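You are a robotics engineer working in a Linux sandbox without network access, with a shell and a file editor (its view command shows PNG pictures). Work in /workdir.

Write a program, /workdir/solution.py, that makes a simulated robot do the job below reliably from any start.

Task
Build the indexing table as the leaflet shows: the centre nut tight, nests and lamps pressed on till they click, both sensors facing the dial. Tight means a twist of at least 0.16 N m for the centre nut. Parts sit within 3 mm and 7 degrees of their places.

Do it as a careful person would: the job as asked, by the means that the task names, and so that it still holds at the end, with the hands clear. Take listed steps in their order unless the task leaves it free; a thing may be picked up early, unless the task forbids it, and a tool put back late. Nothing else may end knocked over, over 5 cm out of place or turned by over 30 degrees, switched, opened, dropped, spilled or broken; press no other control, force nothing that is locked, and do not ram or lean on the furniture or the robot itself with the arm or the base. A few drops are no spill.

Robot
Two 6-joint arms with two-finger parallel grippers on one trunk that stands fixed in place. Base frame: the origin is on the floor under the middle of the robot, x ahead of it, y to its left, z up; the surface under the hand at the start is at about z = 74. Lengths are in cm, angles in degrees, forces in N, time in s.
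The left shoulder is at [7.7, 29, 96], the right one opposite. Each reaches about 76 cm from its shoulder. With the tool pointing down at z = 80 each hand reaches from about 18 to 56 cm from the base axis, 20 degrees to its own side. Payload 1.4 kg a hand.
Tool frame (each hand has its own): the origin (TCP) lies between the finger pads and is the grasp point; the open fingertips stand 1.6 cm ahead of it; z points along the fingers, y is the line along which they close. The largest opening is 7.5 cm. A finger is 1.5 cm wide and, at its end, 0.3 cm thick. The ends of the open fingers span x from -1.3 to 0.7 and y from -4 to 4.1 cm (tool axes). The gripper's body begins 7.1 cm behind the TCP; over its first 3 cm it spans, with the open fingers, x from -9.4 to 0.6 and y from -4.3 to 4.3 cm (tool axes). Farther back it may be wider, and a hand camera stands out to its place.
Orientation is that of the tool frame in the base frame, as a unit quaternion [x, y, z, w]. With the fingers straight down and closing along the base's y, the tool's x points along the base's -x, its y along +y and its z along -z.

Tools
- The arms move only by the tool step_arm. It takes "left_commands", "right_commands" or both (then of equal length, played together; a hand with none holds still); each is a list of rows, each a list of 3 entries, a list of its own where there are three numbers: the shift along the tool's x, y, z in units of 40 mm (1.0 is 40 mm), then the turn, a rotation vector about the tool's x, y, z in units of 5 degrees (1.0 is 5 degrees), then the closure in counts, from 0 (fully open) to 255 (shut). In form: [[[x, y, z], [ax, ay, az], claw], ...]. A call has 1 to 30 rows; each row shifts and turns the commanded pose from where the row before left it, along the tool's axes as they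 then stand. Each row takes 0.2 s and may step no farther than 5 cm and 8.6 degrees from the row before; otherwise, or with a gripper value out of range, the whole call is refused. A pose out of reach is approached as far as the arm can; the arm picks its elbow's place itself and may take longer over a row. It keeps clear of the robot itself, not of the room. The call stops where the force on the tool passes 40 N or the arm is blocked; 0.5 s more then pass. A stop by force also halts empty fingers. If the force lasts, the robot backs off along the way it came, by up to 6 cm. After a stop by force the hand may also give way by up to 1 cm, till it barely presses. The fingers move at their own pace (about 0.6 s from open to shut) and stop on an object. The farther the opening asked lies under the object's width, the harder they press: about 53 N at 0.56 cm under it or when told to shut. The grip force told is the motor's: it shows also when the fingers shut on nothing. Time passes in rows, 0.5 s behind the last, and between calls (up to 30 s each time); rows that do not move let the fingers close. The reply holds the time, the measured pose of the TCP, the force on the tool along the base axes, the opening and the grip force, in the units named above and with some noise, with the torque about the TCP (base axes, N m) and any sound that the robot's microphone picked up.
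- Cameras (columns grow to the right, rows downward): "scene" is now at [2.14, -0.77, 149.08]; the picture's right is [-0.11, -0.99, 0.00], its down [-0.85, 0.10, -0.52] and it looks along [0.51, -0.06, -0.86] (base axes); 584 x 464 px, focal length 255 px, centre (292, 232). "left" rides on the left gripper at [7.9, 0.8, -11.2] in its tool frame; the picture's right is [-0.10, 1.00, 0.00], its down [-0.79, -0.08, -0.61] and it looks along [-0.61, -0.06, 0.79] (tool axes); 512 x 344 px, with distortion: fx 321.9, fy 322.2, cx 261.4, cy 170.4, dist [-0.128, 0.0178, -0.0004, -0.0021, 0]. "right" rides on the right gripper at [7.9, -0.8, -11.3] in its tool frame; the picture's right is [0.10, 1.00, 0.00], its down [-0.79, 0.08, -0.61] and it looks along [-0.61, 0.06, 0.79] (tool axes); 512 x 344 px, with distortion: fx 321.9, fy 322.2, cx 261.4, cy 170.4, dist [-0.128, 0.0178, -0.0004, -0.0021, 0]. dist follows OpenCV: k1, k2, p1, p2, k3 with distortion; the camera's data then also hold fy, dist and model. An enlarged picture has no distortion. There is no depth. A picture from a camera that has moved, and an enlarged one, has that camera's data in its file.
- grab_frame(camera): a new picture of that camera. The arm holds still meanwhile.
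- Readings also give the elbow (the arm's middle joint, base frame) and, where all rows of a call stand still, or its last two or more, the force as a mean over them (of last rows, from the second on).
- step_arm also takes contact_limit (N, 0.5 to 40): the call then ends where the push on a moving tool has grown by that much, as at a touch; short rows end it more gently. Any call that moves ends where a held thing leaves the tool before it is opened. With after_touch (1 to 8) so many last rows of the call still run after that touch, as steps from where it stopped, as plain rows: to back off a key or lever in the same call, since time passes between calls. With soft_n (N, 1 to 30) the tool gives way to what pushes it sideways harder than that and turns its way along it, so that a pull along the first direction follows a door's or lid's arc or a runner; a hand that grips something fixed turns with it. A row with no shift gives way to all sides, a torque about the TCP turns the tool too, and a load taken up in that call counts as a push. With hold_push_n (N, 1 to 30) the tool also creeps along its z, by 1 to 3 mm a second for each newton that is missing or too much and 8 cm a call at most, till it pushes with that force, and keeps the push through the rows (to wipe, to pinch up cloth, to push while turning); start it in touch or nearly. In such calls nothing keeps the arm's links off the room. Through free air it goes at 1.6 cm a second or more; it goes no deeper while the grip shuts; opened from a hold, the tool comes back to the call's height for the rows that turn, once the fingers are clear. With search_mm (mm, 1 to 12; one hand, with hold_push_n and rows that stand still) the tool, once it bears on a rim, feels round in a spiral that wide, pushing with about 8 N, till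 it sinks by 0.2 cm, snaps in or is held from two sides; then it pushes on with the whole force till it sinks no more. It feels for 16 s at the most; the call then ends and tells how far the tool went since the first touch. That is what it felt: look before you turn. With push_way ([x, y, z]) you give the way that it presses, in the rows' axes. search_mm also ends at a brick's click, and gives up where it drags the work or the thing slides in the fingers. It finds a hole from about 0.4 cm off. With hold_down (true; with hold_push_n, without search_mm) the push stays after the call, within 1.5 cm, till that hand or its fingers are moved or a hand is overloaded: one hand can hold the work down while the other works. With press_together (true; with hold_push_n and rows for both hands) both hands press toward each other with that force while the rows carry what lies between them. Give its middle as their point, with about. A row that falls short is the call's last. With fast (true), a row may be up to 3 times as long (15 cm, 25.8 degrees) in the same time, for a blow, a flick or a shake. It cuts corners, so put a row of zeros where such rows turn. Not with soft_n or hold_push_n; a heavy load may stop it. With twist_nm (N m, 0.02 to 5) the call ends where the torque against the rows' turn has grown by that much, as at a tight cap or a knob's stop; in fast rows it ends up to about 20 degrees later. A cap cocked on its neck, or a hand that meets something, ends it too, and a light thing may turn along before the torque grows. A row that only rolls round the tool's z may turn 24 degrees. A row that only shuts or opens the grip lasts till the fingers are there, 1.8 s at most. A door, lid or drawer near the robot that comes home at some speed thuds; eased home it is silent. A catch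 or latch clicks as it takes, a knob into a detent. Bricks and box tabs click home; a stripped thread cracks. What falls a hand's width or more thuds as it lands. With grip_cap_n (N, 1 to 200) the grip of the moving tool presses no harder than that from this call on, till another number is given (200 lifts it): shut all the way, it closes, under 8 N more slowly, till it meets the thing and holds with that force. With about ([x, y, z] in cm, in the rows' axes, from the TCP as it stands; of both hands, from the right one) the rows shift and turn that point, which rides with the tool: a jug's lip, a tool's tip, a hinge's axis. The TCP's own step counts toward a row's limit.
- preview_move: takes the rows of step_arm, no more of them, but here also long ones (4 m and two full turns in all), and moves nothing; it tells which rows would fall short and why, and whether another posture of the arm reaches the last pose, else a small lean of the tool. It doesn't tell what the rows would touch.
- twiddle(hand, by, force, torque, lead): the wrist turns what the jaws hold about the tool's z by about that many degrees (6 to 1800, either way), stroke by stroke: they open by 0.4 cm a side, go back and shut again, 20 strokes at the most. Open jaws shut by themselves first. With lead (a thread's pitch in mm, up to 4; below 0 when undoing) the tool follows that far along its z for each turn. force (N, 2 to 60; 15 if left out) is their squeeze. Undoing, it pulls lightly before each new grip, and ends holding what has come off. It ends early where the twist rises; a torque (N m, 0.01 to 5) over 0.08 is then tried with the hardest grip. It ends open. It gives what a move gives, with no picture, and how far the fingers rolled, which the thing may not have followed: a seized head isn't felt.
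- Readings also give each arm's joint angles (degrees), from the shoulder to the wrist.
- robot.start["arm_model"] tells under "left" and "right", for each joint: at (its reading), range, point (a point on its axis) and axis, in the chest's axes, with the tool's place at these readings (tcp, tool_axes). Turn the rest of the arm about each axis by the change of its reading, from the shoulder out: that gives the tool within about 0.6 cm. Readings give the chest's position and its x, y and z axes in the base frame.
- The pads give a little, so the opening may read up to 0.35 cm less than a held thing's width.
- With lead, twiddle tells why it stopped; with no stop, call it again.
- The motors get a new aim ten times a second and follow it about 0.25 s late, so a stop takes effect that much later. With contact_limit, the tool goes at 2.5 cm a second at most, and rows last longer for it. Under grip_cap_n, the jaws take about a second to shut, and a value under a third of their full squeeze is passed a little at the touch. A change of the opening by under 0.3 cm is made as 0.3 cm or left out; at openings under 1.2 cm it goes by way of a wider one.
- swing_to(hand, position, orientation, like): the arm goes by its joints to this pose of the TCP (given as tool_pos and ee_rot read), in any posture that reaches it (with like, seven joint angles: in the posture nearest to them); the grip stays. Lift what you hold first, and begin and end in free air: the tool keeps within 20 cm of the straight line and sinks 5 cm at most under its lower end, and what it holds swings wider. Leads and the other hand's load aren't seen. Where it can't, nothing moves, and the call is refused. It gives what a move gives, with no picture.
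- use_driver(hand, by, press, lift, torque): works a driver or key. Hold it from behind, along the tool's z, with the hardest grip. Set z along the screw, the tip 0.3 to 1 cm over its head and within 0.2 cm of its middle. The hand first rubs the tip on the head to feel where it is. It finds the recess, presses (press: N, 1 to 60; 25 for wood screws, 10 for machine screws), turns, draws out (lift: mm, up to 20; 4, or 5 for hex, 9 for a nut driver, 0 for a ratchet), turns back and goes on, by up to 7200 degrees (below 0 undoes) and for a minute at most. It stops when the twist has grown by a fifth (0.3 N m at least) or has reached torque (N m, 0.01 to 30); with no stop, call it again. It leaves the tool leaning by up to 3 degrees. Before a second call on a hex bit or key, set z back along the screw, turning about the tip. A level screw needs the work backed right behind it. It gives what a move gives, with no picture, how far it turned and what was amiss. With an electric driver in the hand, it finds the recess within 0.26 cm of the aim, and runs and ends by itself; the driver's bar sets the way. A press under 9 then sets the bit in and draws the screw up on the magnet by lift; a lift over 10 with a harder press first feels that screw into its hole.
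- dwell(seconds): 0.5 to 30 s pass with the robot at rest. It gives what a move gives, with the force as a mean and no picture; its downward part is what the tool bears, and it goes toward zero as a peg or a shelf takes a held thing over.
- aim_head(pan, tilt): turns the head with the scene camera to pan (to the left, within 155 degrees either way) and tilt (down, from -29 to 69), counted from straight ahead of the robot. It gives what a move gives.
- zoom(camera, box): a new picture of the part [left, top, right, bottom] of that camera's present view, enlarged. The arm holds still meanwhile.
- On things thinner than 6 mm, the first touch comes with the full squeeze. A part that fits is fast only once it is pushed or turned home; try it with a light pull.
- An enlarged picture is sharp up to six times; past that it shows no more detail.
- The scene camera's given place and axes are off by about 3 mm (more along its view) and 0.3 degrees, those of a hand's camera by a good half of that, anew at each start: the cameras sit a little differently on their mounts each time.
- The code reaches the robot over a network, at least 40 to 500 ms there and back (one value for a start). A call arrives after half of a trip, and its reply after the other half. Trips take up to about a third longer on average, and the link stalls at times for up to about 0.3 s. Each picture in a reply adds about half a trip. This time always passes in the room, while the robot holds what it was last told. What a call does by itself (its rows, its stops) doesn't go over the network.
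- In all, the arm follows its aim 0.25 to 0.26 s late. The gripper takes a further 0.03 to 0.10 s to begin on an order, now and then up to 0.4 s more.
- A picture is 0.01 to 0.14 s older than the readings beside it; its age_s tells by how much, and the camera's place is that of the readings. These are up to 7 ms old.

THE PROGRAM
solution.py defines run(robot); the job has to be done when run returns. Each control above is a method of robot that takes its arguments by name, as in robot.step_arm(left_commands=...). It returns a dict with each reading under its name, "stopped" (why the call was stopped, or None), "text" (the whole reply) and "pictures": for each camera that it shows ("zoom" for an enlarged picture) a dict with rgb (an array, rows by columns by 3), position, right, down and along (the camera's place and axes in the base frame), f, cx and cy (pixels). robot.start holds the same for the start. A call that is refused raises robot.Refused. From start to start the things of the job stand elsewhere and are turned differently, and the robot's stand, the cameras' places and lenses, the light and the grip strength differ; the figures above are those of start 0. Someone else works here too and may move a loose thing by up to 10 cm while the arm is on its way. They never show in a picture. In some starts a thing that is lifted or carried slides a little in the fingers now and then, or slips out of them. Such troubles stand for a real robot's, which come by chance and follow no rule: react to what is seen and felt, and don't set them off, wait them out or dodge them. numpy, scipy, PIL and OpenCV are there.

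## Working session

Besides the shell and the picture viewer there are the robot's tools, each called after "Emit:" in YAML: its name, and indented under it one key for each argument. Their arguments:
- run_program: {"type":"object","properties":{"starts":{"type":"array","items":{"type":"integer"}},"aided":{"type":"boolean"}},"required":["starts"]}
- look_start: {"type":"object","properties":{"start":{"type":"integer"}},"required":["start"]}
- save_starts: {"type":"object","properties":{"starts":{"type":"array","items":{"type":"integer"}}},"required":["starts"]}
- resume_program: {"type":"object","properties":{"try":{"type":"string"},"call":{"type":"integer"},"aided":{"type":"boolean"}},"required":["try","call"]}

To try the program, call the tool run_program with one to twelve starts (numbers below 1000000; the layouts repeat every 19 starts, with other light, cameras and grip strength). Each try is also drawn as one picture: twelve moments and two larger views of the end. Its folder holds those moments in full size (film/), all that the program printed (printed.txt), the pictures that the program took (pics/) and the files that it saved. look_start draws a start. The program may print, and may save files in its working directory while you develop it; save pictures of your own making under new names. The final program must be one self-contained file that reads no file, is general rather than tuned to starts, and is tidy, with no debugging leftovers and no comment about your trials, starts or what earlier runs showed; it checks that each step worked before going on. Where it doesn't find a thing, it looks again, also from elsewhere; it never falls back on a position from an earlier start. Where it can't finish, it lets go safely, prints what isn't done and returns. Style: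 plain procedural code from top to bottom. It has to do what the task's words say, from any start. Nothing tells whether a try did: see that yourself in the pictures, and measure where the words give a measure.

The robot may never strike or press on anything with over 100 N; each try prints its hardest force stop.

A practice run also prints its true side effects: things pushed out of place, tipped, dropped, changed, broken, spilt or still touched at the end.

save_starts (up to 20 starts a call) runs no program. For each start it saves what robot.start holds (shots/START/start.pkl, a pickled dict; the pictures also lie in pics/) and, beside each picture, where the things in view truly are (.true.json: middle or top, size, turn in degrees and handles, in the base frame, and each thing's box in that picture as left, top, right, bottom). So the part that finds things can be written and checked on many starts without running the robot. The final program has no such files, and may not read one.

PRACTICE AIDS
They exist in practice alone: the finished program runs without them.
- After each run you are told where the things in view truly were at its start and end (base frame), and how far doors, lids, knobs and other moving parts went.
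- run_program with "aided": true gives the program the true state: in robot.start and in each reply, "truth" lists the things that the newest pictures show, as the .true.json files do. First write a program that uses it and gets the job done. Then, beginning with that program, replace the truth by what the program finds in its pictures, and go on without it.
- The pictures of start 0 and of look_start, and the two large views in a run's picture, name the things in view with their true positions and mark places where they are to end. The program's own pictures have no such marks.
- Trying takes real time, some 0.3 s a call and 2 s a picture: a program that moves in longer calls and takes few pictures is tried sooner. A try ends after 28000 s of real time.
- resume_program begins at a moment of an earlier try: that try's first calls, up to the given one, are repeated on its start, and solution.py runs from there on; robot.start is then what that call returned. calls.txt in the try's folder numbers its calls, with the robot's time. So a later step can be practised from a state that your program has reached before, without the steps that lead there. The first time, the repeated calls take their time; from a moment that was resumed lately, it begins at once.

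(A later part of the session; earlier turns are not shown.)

```bash
cd /workdir && ls && wc -l src/*.py && cat x14.py
```

```text
a1.py
a2.py
a3.py
a4.py
a5.py
build.py
cal.pkl
cal2.pkl
dev.py
devhooks.py
dims.py
e1.py
e2.py
e3.py
e4.py
lib.py
mont.py
pics
runs
shots
solution.py
src
start0
t1.py
t10.py
t11.py
t12.py
t13.py
t14.py
t15.py
t16.py
t17.py
t18.py
t19.py
t2.py
t20.py
t21.py
t3.py
t4.py
t5.py
t6.py
t7.py
t8.py
t9.py
v
vis.py
x1.py
x10.py
x11.py
x12.py
x13.py
x14.py
x2.py
x3.py
x4.py
x5.py
x6.py
x7.py
x8.py
x9.py
xf.py
   89 src/1_geometry.py
  148 src/2_shapes.py
  260 src/3_vision.py
  129 src/4_survey.py
  327 src/5_arms.py
  189 src/6_plan.py
   56 src/7_steps.py
  446 src/8_job.py
 1644 total
def run(robot):
    robot=_Robot(robot); VERBOSE[0]=False
    job=new_job(robot)
    try:
        survey(job); arm=job.arms['left']; calibrate_on_base(job,arm); set_gap(job,arm,4)
        for tilt in (52,57,63):
            R=tool_turn(-55,tilt); cam=R@np.array([8.8,.8,-12.4]); T=frame(apply(job.base,(-5,-13,3.6))-cam,R)
            log('TILT',tilt,T[:3,3],strain(arm,T[None]))
            travel(job,arm,raised(T,2)); creep(job,arm,T)
            hs=[]
            for k in range(8):
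                lower(job,arm,raised(T,-.45*(k+1)),0)
                P=apply(tool_pose(arm),BODY[3]['corners']); hs.append((round(P[:,2].min()-PLATE_Z,2),robot.last['left_wrist_force'][2]))
            log('  low',hs,'fingers',apply(tool_pose(arm),finger_points(arm.gap))[:,2].min()-PLATE_Z)
            shot(job,'t%d'%tilt,at=apply(tool_pose(arm),(6,0,-8)),mag=5)
            move(job,arm,raised(T,4))
        rng=np.random.default_rng(1)
        for r,tilt in ((40,10),(55,30),(66,48),(70,57)):
            T=frame((6+r*np.cos(-.2),30+r*np.sin(.2),86),tool_turn(11,tilt)); travel(job,arm,raised(T,3)); log('R',r,wanted_angles(arm,T)[1])
            for k in range(3):
                G=frame(rng.normal(0,.3,3))@T
                move(job,arm,raised(G,1.5)); creep(job,arm,raised(G,1)); creep(job,arm,G); move(job,arm,raised(T,3))
    except Exception: log('CRASH',traceback.format_exc())
```

```bash
cd /workdir && cat src/1_geometry.py src/2_shapes.py src/3_vision.py
```

```text
"""Builds the indexing table of the leaflet with two arms and three cameras.

The head camera finds the base plate and the loose parts. Each arm is calibrated against the
base plate with its own camera. Every part is then measured on the bench, in the fingers and on
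its seat by fitting a model of its edges to the hand camera's pictures.

Lengths are in cm and angles in degrees. A pose is a 4 x 4 matrix in the base frame.
"""
from contextlib import suppress
from types import SimpleNamespace

import cv2
import numpy as np
from scipy.ndimage import maximum_filter1d
from scipy.optimize import least_squares
from scipy.spatial import ConvexHull
from scipy.spatial.transform import Rotation

cv2.setNumThreads(1)


def require(condition, trouble):
    """Breaks off what is being done, so that the robot can look round and begin it again."""
    if not condition:
        raise RuntimeError(trouble)


# ---------------------------------------------------------------- geometry

def rot(axis, degrees):
    """Rotation about x, y or z; a list of angles gives a stack of matrices."""
    angle = np.radians(np.asarray(degrees, float))
    i, j = {"x": (1, 2), "y": (2, 0), "z": (0, 1)}[axis]
    R = np.tile(np.eye(3), angle.shape + (1, 1))
    R[..., i, i] = R[..., j, j] = np.cos(angle)
    R[..., j, i] = np.sin(angle)
    R[..., i, j] = -np.sin(angle)
    return R


def frame(place=(0, 0, 0), R=np.eye(3)):
    T = np.tile(np.eye(4), np.broadcast_shapes(np.shape(place)[:-1], R.shape[:-2]) + (1, 1))
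    T[..., :3, :3] = R
    T[..., :3, 3] = place
    return T


def flat(x=0, y=0, z=0, yaw=0):
    return frame((x, y, z), rot("z", yaw))


def raised(T, height):
    return flat(z=height) @ T


def apply(T, points):
    return np.asarray(points, float) @ T[:3, :3].T + T[:3, 3]


def inv(T):
    return np.linalg.inv(T)


def nudged(T, step):
    """The pose after a shift and a rotation vector along its own axes."""
    return T @ frame(step[:3], Rotation.from_rotvec(np.radians(step[3:])).as_matrix())


def step_to(A, B):
    """The shift and rotation vector along the axes of A that lead to B."""
    E = inv(A) @ B
    return np.r_[E[:3, 3], np.degrees(Rotation.from_matrix(E[:3, :3]).as_rotvec())]


def yaw_of(T):
    return np.degrees(np.arctan2(T[1, 0], T[0, 0]))


def lean_of(T):
    return np.degrees(np.arccos(np.clip(T[2, 2], -1, 1)))


def wrapped(angle, period=360):
    return (angle + period / 2) % period - period / 2


def norm(vector):
    return np.linalg.norm(vector, axis=-1)


# ---------------------------------------------------------------- shapes of the things

BENCH_Z = 74.0
PLATE_HEIGHT = 2.6
PLATE_Z = BENCH_Z + PLATE_HEIGHT


def arc(centre, radius, start, end, count):
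    angle = np.radians(np.linspace(start, end, count))
    return np.add(centre, radius * np.c_[np.cos(angle), np.sin(angle)])


def rectangle(width, depth):
    return np.array([[1, -1], [1, 1], [-1, 1], [-1, -1]]) * [width / 2, depth / 2]


def prism(outline, z0, z1, colour, pose=np.eye(4), lines="tfs", bevels=(0, 0), slop=0, convex=True):
    """A prism with bevels at its foot and top, whose edges are sharp to within slop.

    lines tells which edges show: those of its top (T: only in outline), its foot and its sides.
    """
    side = np.roll(outline, -1, 0) - outline
    normal = side[:, ::-1] * [1, -1] / norm(side)[:, None]
    counts = np.clip(np.round(norm(side) / 0.23), 1, 30).astype(int)
    owner = np.repeat(np.arange(len(outline)), counts)
    share = np.concatenate([(np.arange(n) + 0.5) / n for n in counts])
    planes = np.r_[np.c_[normal, np.zeros(len(normal)), -(normal * outline).sum(1)],
                   [[0, 0, 1, -z1], [0, 0, -1, z0]]]
    corners = np.array([np.c_[outline, np.full(len(outline), z)] for z in (z0, z1)])
    return dict(outline=outline, normal=normal, corners=corners, z=(z0, z1), colour=colour, pose=pose,
                points=outline[owner] + side[owner] * share[:, None], outward=normal[owner], lines=lines,
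                bevels=bevels, slop=slop, planes=planes if convex and z1 > z0 else None)


def cylinder(diameter, z0, z1, colour, pose=np.eye(4), lines="tfs", bevels=(0, 0), slop=0):
    sides = int(np.clip(12 * diameter + 6.5, 16, 72))
    outline = arc((0, 0), diameter / 2 / np.cos(np.pi / sides), 0, 360, sides + 1)[:-1]
    return dict(prism(outline, z0, z1, colour, pose, lines, bevels, slop), radius=diameter / 2)


def block(width, z0, z1, colour, pose=np.eye(4), lines="tfs", bevels=(0, 0), corner=0):
    outline = rectangle(width, width)
    if corner:
        cut = [outline + (np.roll(outline, way, 0) - outline) * corner / width for way in (1, -1)]
        outline = np.stack(cut, 1).reshape(-1, 2)
    return prism(outline, z0, z1, colour, pose, lines, bevels)


def hole(diameter, z, pose=np.eye(4), slop=0):
    return cylinder(diameter, z, z, None, pose, "t", slop=slop)


def placed(model, T):
    return [dict(solid, pose=T @ solid["pose"]) for solid in model]


def cut_angle(radius, other, apart=7.0):
    """Half the angle of the arc that another circle cuts from a circle."""
    return np.degrees(np.arccos((apart ** 2 + radius ** 2 - other ** 2) / (2 * apart * radius)))


def base_model():
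    middle, lamp = flat(1.5, -2), flat(8.5, -12.5)
    model = [prism(rectangle(21.4, 28.4), -0.6, 0, "grey", middle, "t", (0, 0.03)),
             prism(rectangle(20.8, 27.8), -PLATE_HEIGHT, -0.6, None, middle, "")]
    model += [hole(0.9, 0, middle @ flat(x, y), 0.03) for x, y in rectangle(19, 26)]
    model += [cylinder(1.2, 0, 6.5, None, bevels=(0, 0.12)), cylinder(0.75, 6.5, 7.7, None, lines="ts", slop=0.04),
              cylinder(1.2, 0, 1.2, None, flat(0, -7)), block(0.85, 1.2, 3.3, None, flat(0, -7), "ts", (0, 0.1)),
              block(1.4, 0, 1.5, None, flat(9.6, 0), bevels=(0, 0.15)),
              block(1.4, 0, 1.5, None, flat(0, 9.6), bevels=(0, 0.15)),
              cylinder(3.4, 0, 1.4, "black", lamp, "Tfs"), cylinder(1.75, 1.4, 2.1, "black", lamp, "Ts", (0, 0.12))]
    return model


def crank_model():
    bite, rim = cut_angle(5.07, 3.78), cut_angle(3.78, 5.07)
    disc = np.r_[arc((0, 0), 3.78, rim, 360 - rim, 48)[:-1], arc((7, 0), 5.07, 180 + bite, 180 - bite, 14)[:-1]]
    return [cylinder(7.56, 0, 0.6, "red", lines="f"), cylinder(1.58, 0, 0.6, "red", flat(4.95, 0)),
            prism(rectangle(2, 1.58), 0, 0.6, "red", flat(3.95, 0), ""),
            prism(disc, 0.6, 1.38, "red", lines="t", convex=False), cylinder(0.72, 0.6, 1.42, None, flat(4.95, 0)),
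            cylinder(2.56, 1.38, 2.8, "red"), block(0.88, 2.8, 2.8, None, lines="t")]


def star_model():
    bite = cut_angle(3.87, 4.95)
    slot = np.array([[4.93, -0.43], [1.72, -0.43], [1.72, 0.43], [4.93, 0.43]]) @ rot("z", 45)[:2, :2].T
    quarter = np.r_[arc((7, 0), 3.87, 180 + bite, 180 - bite, 14), slot]
    outline = np.vstack([quarter @ rot("z", turn)[:2, :2].T for turn in (0, 90, 180, 270)])
    return [prism(outline, 0, 0.8, "blue", lines="t", convex=False), cylinder(3.18, 0.8, 2.6, "blue"),
            block(2.18, 2.6, 3.3, "blue"), cylinder(1.8, 3.3, 3.6, "blue", lines="ts"), hole(1.24, 3.6, slop=0.03)]


def dial_model():
    pegs = [cylinder(1.34, 0.6, 1.2, "grey", flat(yaw=turn) @ flat(5.35), bevels=(0, 0.05)) for turn in range(0, 360, 90)]
    return [cylinder(14.8, 0, 0.6, "grey"), *pegs, cylinder(4.16, 0.6, 2.2, "grey"), hole(1.22, 2.2)]


def post_model():
    return [block(2.8, 0, 6.2, None, corner=0.1), block(2.8, 6.2, 6.2, "grey", lines=""),
            block(1.38, 6.2, 7.2, None, bevels=(0, 0.17))]


def sensor_model():
    lens = frame((0, 0, 1.8), rot("y", 90))
    return [block(2.6, 0, 2.7, "orange", bevels=(0.03, 0.03), corner=0.11), cylinder(1.38, 1.3, 2.2, "black", lens)]


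def lamp_model(colour):
    foot = cylinder(3.3, 0, 1.0, "black", bevels=(0.06, 0), slop=0.01)
    if colour == "red":
        return [foot, cylinder(3.42, 1.0, 3.8, colour, lines="Ts", bevels=(0, 0.47), slop=0.03)]
    return [foot, cylinder(3.38, 1.0, 3.25, colour, lines="ts", slop=0.03),
            cylinder(1.75, 3.25, 4.0, "black", bevels=(0, 0.12))]


def ring_model(diameter, height, bore, colour, bevels, slop):
    return [cylinder(diameter, 0, height, colour, bevels=bevels), hole(bore, height, slop=slop)]


def kind_of(model, width, tips, weight, turn=0, flats=0):
    """What is known of a kind of part.

    width: across it where it is gripped; tips: the usual and the greatest height of the fingertips
    over its foot; weight: in N; turn: the angle after which it looks the same again (0: it is round);
    flats: the angle between the ways in which the jaws can take it (0: any way).
    """
    corners = np.vstack([apply(solid["pose"], solid["corners"]).reshape(-1, 3) for solid in model])
    return SimpleNamespace(model=model, width=width, tips=tips, weight=weight, turn=turn, flats=flats,
                           corners=corners, height=corners[:, 2].max(), radius=norm(corners[:, :2]).max())


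BASE = base_model()
KINDS = {
    "dial": kind_of(dial_model(), 4.16, (1.0, 1.4), 3.0, turn=90),
    "crank": kind_of(crank_model(), 2.56, (1.7, 2.0), 0.6, turn=360),
    "star wheel": kind_of(star_model(), 3.18, (1.2, 1.8), 0.6, turn=90),
    "post": kind_of(post_model(), 2.8, (4.8, 5.2), 1.0, turn=90, flats=90),
    "sensor": kind_of(sensor_model(), 2.6, (0.9, 1.8), 0.3, turn=360, flats=180),
    "green lamp": kind_of(lamp_model("green"), 3.35, (1.3, 2.5), 0.3),
    "red lamp": kind_of(lamp_model("red"), 3.35, (1.3, 2.6), 0.3),
    "nest": kind_of([cylinder(3.8, 0, 1.9, "black", lines="Tfs", bevels=(0.05, 0.02))], 3.8, (0.65, 1.2), 0.2),
    "nut": kind_of(ring_model(3.0, 1.6, 0.88, "black", (0.05, 0.05), 0.05), 3.0, (0.55, 0.95), 0.2),
    **{shade + " workpiece": kind_of(ring_model(3.0, 2.4, 2.0, shade, (0.09, 0.04), 0), 3.0, (1.4, 1.7), 0.2)
       for shade in ("blue", "green", "yellow", "red")},
    "tall bush": kind_of(ring_model(2.8, 1.8, 1.35, "yellow", (0.03, 0.05), 0.06), 2.8, (0.6, 1.1), 0.3),
    "short bush": kind_of(ring_model(2.8, 1.2, 1.3, "white", (0.03, 0.03), 0.06), 2.8, (0.35, 0.6), 0.1),
}

# ---------------------------------------------------------------- fitting models to pictures

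COLOURS = ("red", "orange", "yellow", "green", "blue", "black", "white", "grey", "bench")
BENCH_RGB = np.array([124.0, 140.0, 150.0])


def as_view(picture, gain=1.0):
    """A picture with its camera as a pose, its colours scaled by gain."""
    axes = np.array([picture["right"], picture["down"], picture["along"]], float).T
    return dict(rgb=(np.asarray(picture["rgb"]) * gain).astype(np.float32), f=picture["f"],
                centre=np.array([picture["cx"], picture["cy"]], float),
                pose=frame(picture["position"], Rotation.from_matrix(axes).as_matrix()))


def project(view, points):
    local = apply(inv(view["pose"]), points)
    return local[..., :2] / np.maximum(local[..., 2:], 0.5) * view["f"] + view["centre"]


def on_plane(view, pixels, z):
    pixels = np.asarray(pixels, float)
    rays = np.concatenate([(pixels - view["centre"]) / view["f"], np.ones(pixels.shape[:-1] + (1,))], -1)
    rays = rays @ view["pose"][:3, :3].T
    return view["pose"][:3, 3] + rays * (z - view["pose"][2, 3]) / np.minimum(rays[..., 2:], -1e-3)


def inside(view, pixels, margin=3):
    size = np.array(view["rgb"].shape[1::-1])
    return ((pixels > margin) & (pixels < size - 1 - margin)).all(-1)


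def rim_edges(solid, eye, name):
    """The visible points of a solid's top or foot rim, as rows of place, direction and slop."""
    top = name != "f"
    up, z, bevel = 2 * top - 1, solid["z"][top], solid["bevels"][top]
    outward = solid["outward"]
    over_side = ((eye[:2] - solid["points"]) * outward).sum(1)
    over_end = up * (eye[2] - z)
    side_shows = (over_side > 0) & (solid["z"][1] > solid["z"][0])
    crease = side_shows & (over_end > 0)
    inward = np.where(crease, 0.5, (over_side + over_end > 0) == side_shows)
    return np.c_[solid["points"] - outward * (bevel * inward)[:, None], z - up * bevel * (1 - inward),
                 outward[:, ::-1] * [-1, 1], np.zeros(len(outward)),
                 solid["slop"] + crease * bevel * 0.6][(side_shows | (over_end > 0)) & ~(crease & (name == "T"))]


def side_edges(solid, eye):
    """The visible points of a solid's upright edges, as rows of place, direction and slop."""
    facing = ((eye[:2] - solid["outline"]) * solid["normal"]).sum(1) > 0
    shows = facing | np.roll(facing, 1)
    corners, slop = solid["outline"][shows], solid["slop"] + 0.03 * (facing & np.roll(facing, 1))[shows]
    if "radius" in solid and len(corners):
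        middle = np.degrees(np.arctan2(eye[1], eye[0]))
        half = np.degrees(np.arccos(min(1, solid["radius"] / norm(eye[:2]))))
        corners, slop = arc((0, 0), solid["radius"], middle - half, middle + half, 2), np.full(2, solid["slop"])
    z0, z1 = solid["z"][0] + solid["bevels"][0], solid["z"][1] - solid["bevels"][1]
    count = int(np.clip((z1 - z0) / 0.19, 2, 16))
    heights = np.tile(z0 + (z1 - z0) * (np.arange(count) + 0.5) / count, len(corners))
    return np.c_[np.repeat(corners, count, 0), heights, np.tile([0, 0, 1], (len(heights), 1)), np.repeat(slop, count)]


def model_edges(model, eye):
    """The edge points that face the eye, as rows of place, direction, slop and the solid's index."""
    edges = [np.zeros((0, 8))]
    for index, solid in enumerate(model):
        local = apply(inv(solid["pose"]), eye)
        for name in solid["lines"]:
            rows = side_edges(solid, local) if name == "s" else rim_edges(solid, local, name)
            edges.append(np.c_[apply(solid["pose"], rows[:, :3]), rows[:, 3:6] @ solid["pose"][:3, :3].T,
                               rows[:, 6], np.full(len(rows), index)])
    return np.vstack(edges)


def hidden(points, eye, solids, grow, owners=-1):
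    """Which points lie behind one of the convex solids, grown by so much, other than their own."""
    behind = np.zeros(len(points), bool)
    for index, solid in enumerate(solids):
        if solid["planes"] is None:
            continue
        planes = solid["planes"] @ inv(solid["pose"])
        near = points @ planes[:, :3].T + planes[:, 3] - grow
        far = planes[:, :3] @ eye + planes[:, 3] - grow
        some = np.flatnonzero(~((near > 0) & (far > 0)).any(1) & (owners != index))
        near = near[some]
        crossing = near / np.where(np.abs(near - far) < 1e-9, 1e-9, near - far)
        behind[some] |= np.where(near > 0, crossing, 0).max(1) < np.where(far > 0, crossing, 1).min(1)
    return behind


def visible_edges(view, model, T, blockers):
    """The rows of model_edges that show in a view, their pixels, and their normals in the picture."""
    eye = apply(inv(T), view["pose"][:3, 3])
    edges = model_edges(model, eye)
    edges = edges[inside(view, project(view, apply(T, edges[:, :3])))]
    edges = edges[~hidden(edges[:, :3], eye, model, -0.03, edges[:, 7])]
    edges = edges[~hidden(apply(T, edges[:, :3]), view["pose"][:3, 3], blockers, 0.08)]
    pixels = project(view, apply(T, edges[:, :3]))
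    along = project(view, apply(T, edges[:, :3] + 0.01 * edges[:, 3:6])) - pixels
    return edges, pixels, along[:, ::-1] * [1, -1] / (norm(along)[:, None] + 1e-12)


def edge_offsets(view, pixels, normals, reach):
    """How far along each normal the nearest clear edge lies, and how much it counts."""
    if "soft" not in view:
        view["soft"] = cv2.GaussianBlur(view["rgb"], (0, 0), 0.8)
    steps = np.arange(-reach - 2, reach + 3)
    profile = 0
    for aside in (-1.5, 0, 1.5):
        spots = pixels[:, None] + steps[:, None] * normals[:, None] + aside * normals[:, None, ::-1] * [1, -1]
        profile = profile + cv2.remap(view["soft"], spots.astype(np.float32), None, cv2.INTER_LINEAR,
                                      borderMode=cv2.BORDER_REPLICATE) / 3
    slope = norm(profile[:, 2:] - profile[:, :-2]) / 2
    before, here, after, steps = slope[:, :-2], slope[:, 1:-1], slope[:, 2:], steps[2:-2]
    peaks = (here >= before) & (here > after) & (here > 1.5)
    score = peaks * here / (here + 12) * np.exp(-(steps / reach) ** 2)
    best = np.arange(len(pixels)), score.argmax(1)
    before, here, after, found = before[best], here[best], after[best], peaks[best]
    offsets = steps[best[1]] + found * 0.5 * (before - after) / np.minimum(before - 2 * here + after, -1e-6)
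    return offsets, found * here / (here + 6)


def fit(view, model, T, spread, blockers=(), reaches=(6, 4, 3, 2)):
    """Refines a pose that is known to within spread (three shifts, three turns, in its own axes).

    Gives the pose, the share of the model's edges that the picture bears out, and the
    information matrix of the picture.
    """
    prior, firmness = T, np.asarray(spread, float) ** -2
    for reach in reaches:
        edges, pixels, normals = visible_edges(view, model, T, blockers)
        if len(edges) < 10:
            return dict(pose=prior, share=0.0, info=np.zeros((6, 6)), count=0)
        points = edges[:, :3]
        pixels_per_cm = view["f"] / np.median(norm(apply(T, points) - view["pose"][:3, 3]))
        grain, slop = max(1, pixels_per_cm / 35), edges[:, 6] * pixels_per_cm
        offsets, weights = edge_offsets(view, pixels, normals, int(round(reach * grain)))
        J = np.array([((project(view, apply(nudged(T, 1e-3 * axis), points)) - pixels) * normals).sum(1)
                      for axis in np.eye(6)]).T / 1e-3
        step = np.zeros(6)
        for scale in np.maximum(reach / np.array([1, 2, 4, 5]), 0.7):
            scale = np.hypot(scale * grain, slop)
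            trust = weights / (1 + ((offsets - J @ step) / scale) ** 2) ** 2 / (2 * scale) ** 2
            info = J.T @ (trust[:, None] * J)
            step = np.linalg.solve(info + np.diag(firmness), J.T @ (trust * offsets) - firmness * step_to(prior, T))
        T = nudged(T, step)
    share = np.mean((weights > 0) & (np.abs(offsets - J @ step) < 1.2 * grain + slop))
    return dict(pose=T, share=share, info=info, count=len(points))


def fit_about(view, model, T, pivot, spread, blockers=(), reaches=(6, 4, 3, 2)):
    """A fit whose spread is told in the axes of another pose; also gives the step that this made."""
    found = fit(view, placed(model, inv(pivot) @ T), pivot, spread, blockers, reaches)
    return dict(found, pose=found["pose"] @ inv(pivot) @ T, step=step_to(pivot, found["pose"]))


def colour_classes(rgb):
    """The index in COLOURS of each pixel of a picture that is balanced on the bench."""
    hue, saturation, value = cv2.split(cv2.cvtColor(rgb, cv2.COLOR_RGB2HSV))
    warmth = (rgb[..., 0] + 1) / (rgb[..., 2] + 1)
    vivid = (saturation > 0.5) & (value * saturation > 32)
    tests = [vivid & ((hue < 13) | (hue > 320)), vivid & (hue < 36), vivid & (hue < 80), vivid & (hue < 185),
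             vivid, value < 58, (warmth > 0.92) & (value > 188), warmth > 0.91]
    return np.select(tests, range(len(tests)), len(tests)).astype(np.uint8)


def cropped(view, middle, radius, pixels_per_cm):
    """The part of a view round a point, at a given scale, with maps of its edges and colours."""
    scale = pixels_per_cm * norm(middle - view["pose"][:3, 3]) / view["f"]
    half = int(radius * pixels_per_cm * 1.25) + 8
    shift = half - project(view, middle) * scale
    warp = np.c_[scale * np.eye(2), shift]
    size = (2 * half + 1, 2 * half + 1)
    soft = cv2.GaussianBlur(view["rgb"], (0, 0), 0.4 / scale) if scale < 0.5 else view["rgb"]
    rgb = cv2.warpAffine(soft, warp, size, borderMode=cv2.BORDER_REPLICATE)
    known = cv2.warpAffine(np.ones(view["rgb"].shape[:2], np.uint8), warp, size) > 0
    soft = cv2.GaussianBlur(rgb, (0, 0), 0.7)
    dx, dy = cv2.Sobel(soft, -1, 1, 0) / 8, cv2.Sobel(soft, -1, 0, 1) / 8
    total = np.hypot(norm(dx), norm(dy))
    edges = [(norm(dx * np.cos(a) + dy * np.sin(a)) / (total + 1e-3)) ** 8 * total / (total + 8)
             for a in np.arange(8) * np.pi / 8]
    classes = colour_classes(rgb)
    colours = [(classes == i) for i in range(len(COLOURS))]
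    colours[COLOURS.index("grey")] |= colours[COLOURS.index("white")]
    maps = np.array([cv2.GaussianBlur((m * known).astype(np.float32), (0, 0), 0.8) for m in edges + colours])
    return dict(rgb=rgb, maps=maps, known=known, pose=view["pose"], f=view["f"] * scale,
                centre=view["centre"] * scale + shift)


def faces(corners):
    """The foot, the top and the sides of a prism, from its two rings of corners."""
    sides = np.stack([corners[0], np.roll(corners[0], 1, 0), np.roll(corners[1], 1, 0), corners[1]], 1)
    return [corners[0], corners[1], *sides]


def paint(canvas, corners, value, convex):
    corners = np.round(np.clip(corners, -3000, 3000) * 16).astype(np.int32)
    for polygon in [cv2.convexHull(corners.reshape(-1, 2))] if convex else faces(corners):
        cv2.fillPoly(canvas, [np.ascontiguousarray(polygon)], value, shift=4)


def silhouette(view, model, T):
    """For each pixel 1 + the index of the colour that the model has there; 255 for any, 0 for none."""
    canvas = np.zeros(view["rgb"].shape[:2], np.uint8)
    for solid in model:
        value = COLOURS.index(solid["colour"]) + 1 if solid["colour"] else 255
        paint(canvas, project(view, apply(T @ solid["pose"], solid["corners"])), value, solid["planes"] is not None)
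    return canvas


def match(crop, model, T, reach, blockers=()):
    """Slides the model's edges and colours over a crop; gives the best score and the pixel shift."""
    _, pixels, normals = visible_edges(crop, model, T, blockers)
    pixels = np.round(pixels).astype(int)
    keep = crop["known"][pixels[:, 1], pixels[:, 0]]
    if keep.sum() < 10:
        return 0.0, np.zeros(2)
    layers = np.round(np.arctan2(normals[keep, 1], normals[keep, 0]) / np.pi * 8).astype(int) % 8
    groups = [(layers, pixels[keep, 1], pixels[keep, 0], 1.0)]
    labels = silhouette(crop, model, T)
    free = crop["known"] & (silhouette(crop, blockers, np.eye(4)) == 0)
    rows, columns = np.nonzero((labels > 0) & (labels < 255) & free)
    if len(rows):
        layers = labels[rows, columns].astype(int) + 7
        groups.append((layers, rows, columns, 0.5))
        around = cv2.dilate(labels, np.ones((7, 7), np.uint8)) > 0
        rows, columns = np.nonzero(around & (labels == 0) & free)
        groups.append((np.full(len(rows), np.bincount(layers).argmax()), rows, columns, -0.5))
    padded = np.pad(crop["maps"], ((0, 0), (reach, reach), (reach, reach)))
    windows = np.lib.stride_tricks.sliding_window_view(padded, (2 * reach + 1,) * 2, (1, 2))
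    score = 0
    for layers, rows, columns, weight in groups:
        pick = np.linspace(0, len(rows) - 1, min(len(rows), 250)).astype(int)
        score = score + weight * windows[layers[pick], rows[pick], columns[pick]].sum(0) / max(len(pick), 1)
    row, column = np.unravel_index(score.argmax(), score.shape)
    return float(score.max()), np.array([column, row]) - reach


def extent(model):
    """The middle of a model and the radius of a ball round it."""
    corners = np.vstack([apply(solid["pose"], solid["corners"]).reshape(-1, 3) for solid in model])
    middle = (corners.min(0) + corners.max(0)) / 2
    return middle, norm(corners - middle).max()


def search(view, model, guesses, radius, blockers=(), pixels_per_cm=8, level=True):
    """The best of the guessed poses, each slid by up to radius (level or across the view), and its score."""
    middle, size = extent(model)
    crop = cropped(view, guesses[0][:3, 3], norm(middle) + size + radius, pixels_per_cm)
    best, best_score = guesses[0], 0.0
    for T in guesses:
        score, shift = match(crop, model, T, int(radius * pixels_per_cm), blockers)
        if score > best_score:
            point = apply(T, middle)
            slide = view["pose"][:3, :2] @ shift * apply(inv(view["pose"]), point)[2] / crop["f"]
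            if level:
                slide = on_plane(crop, project(crop, point) + shift, point[2]) - point
            best, best_score = frame(slide) @ T, score
    return best, best_score
```

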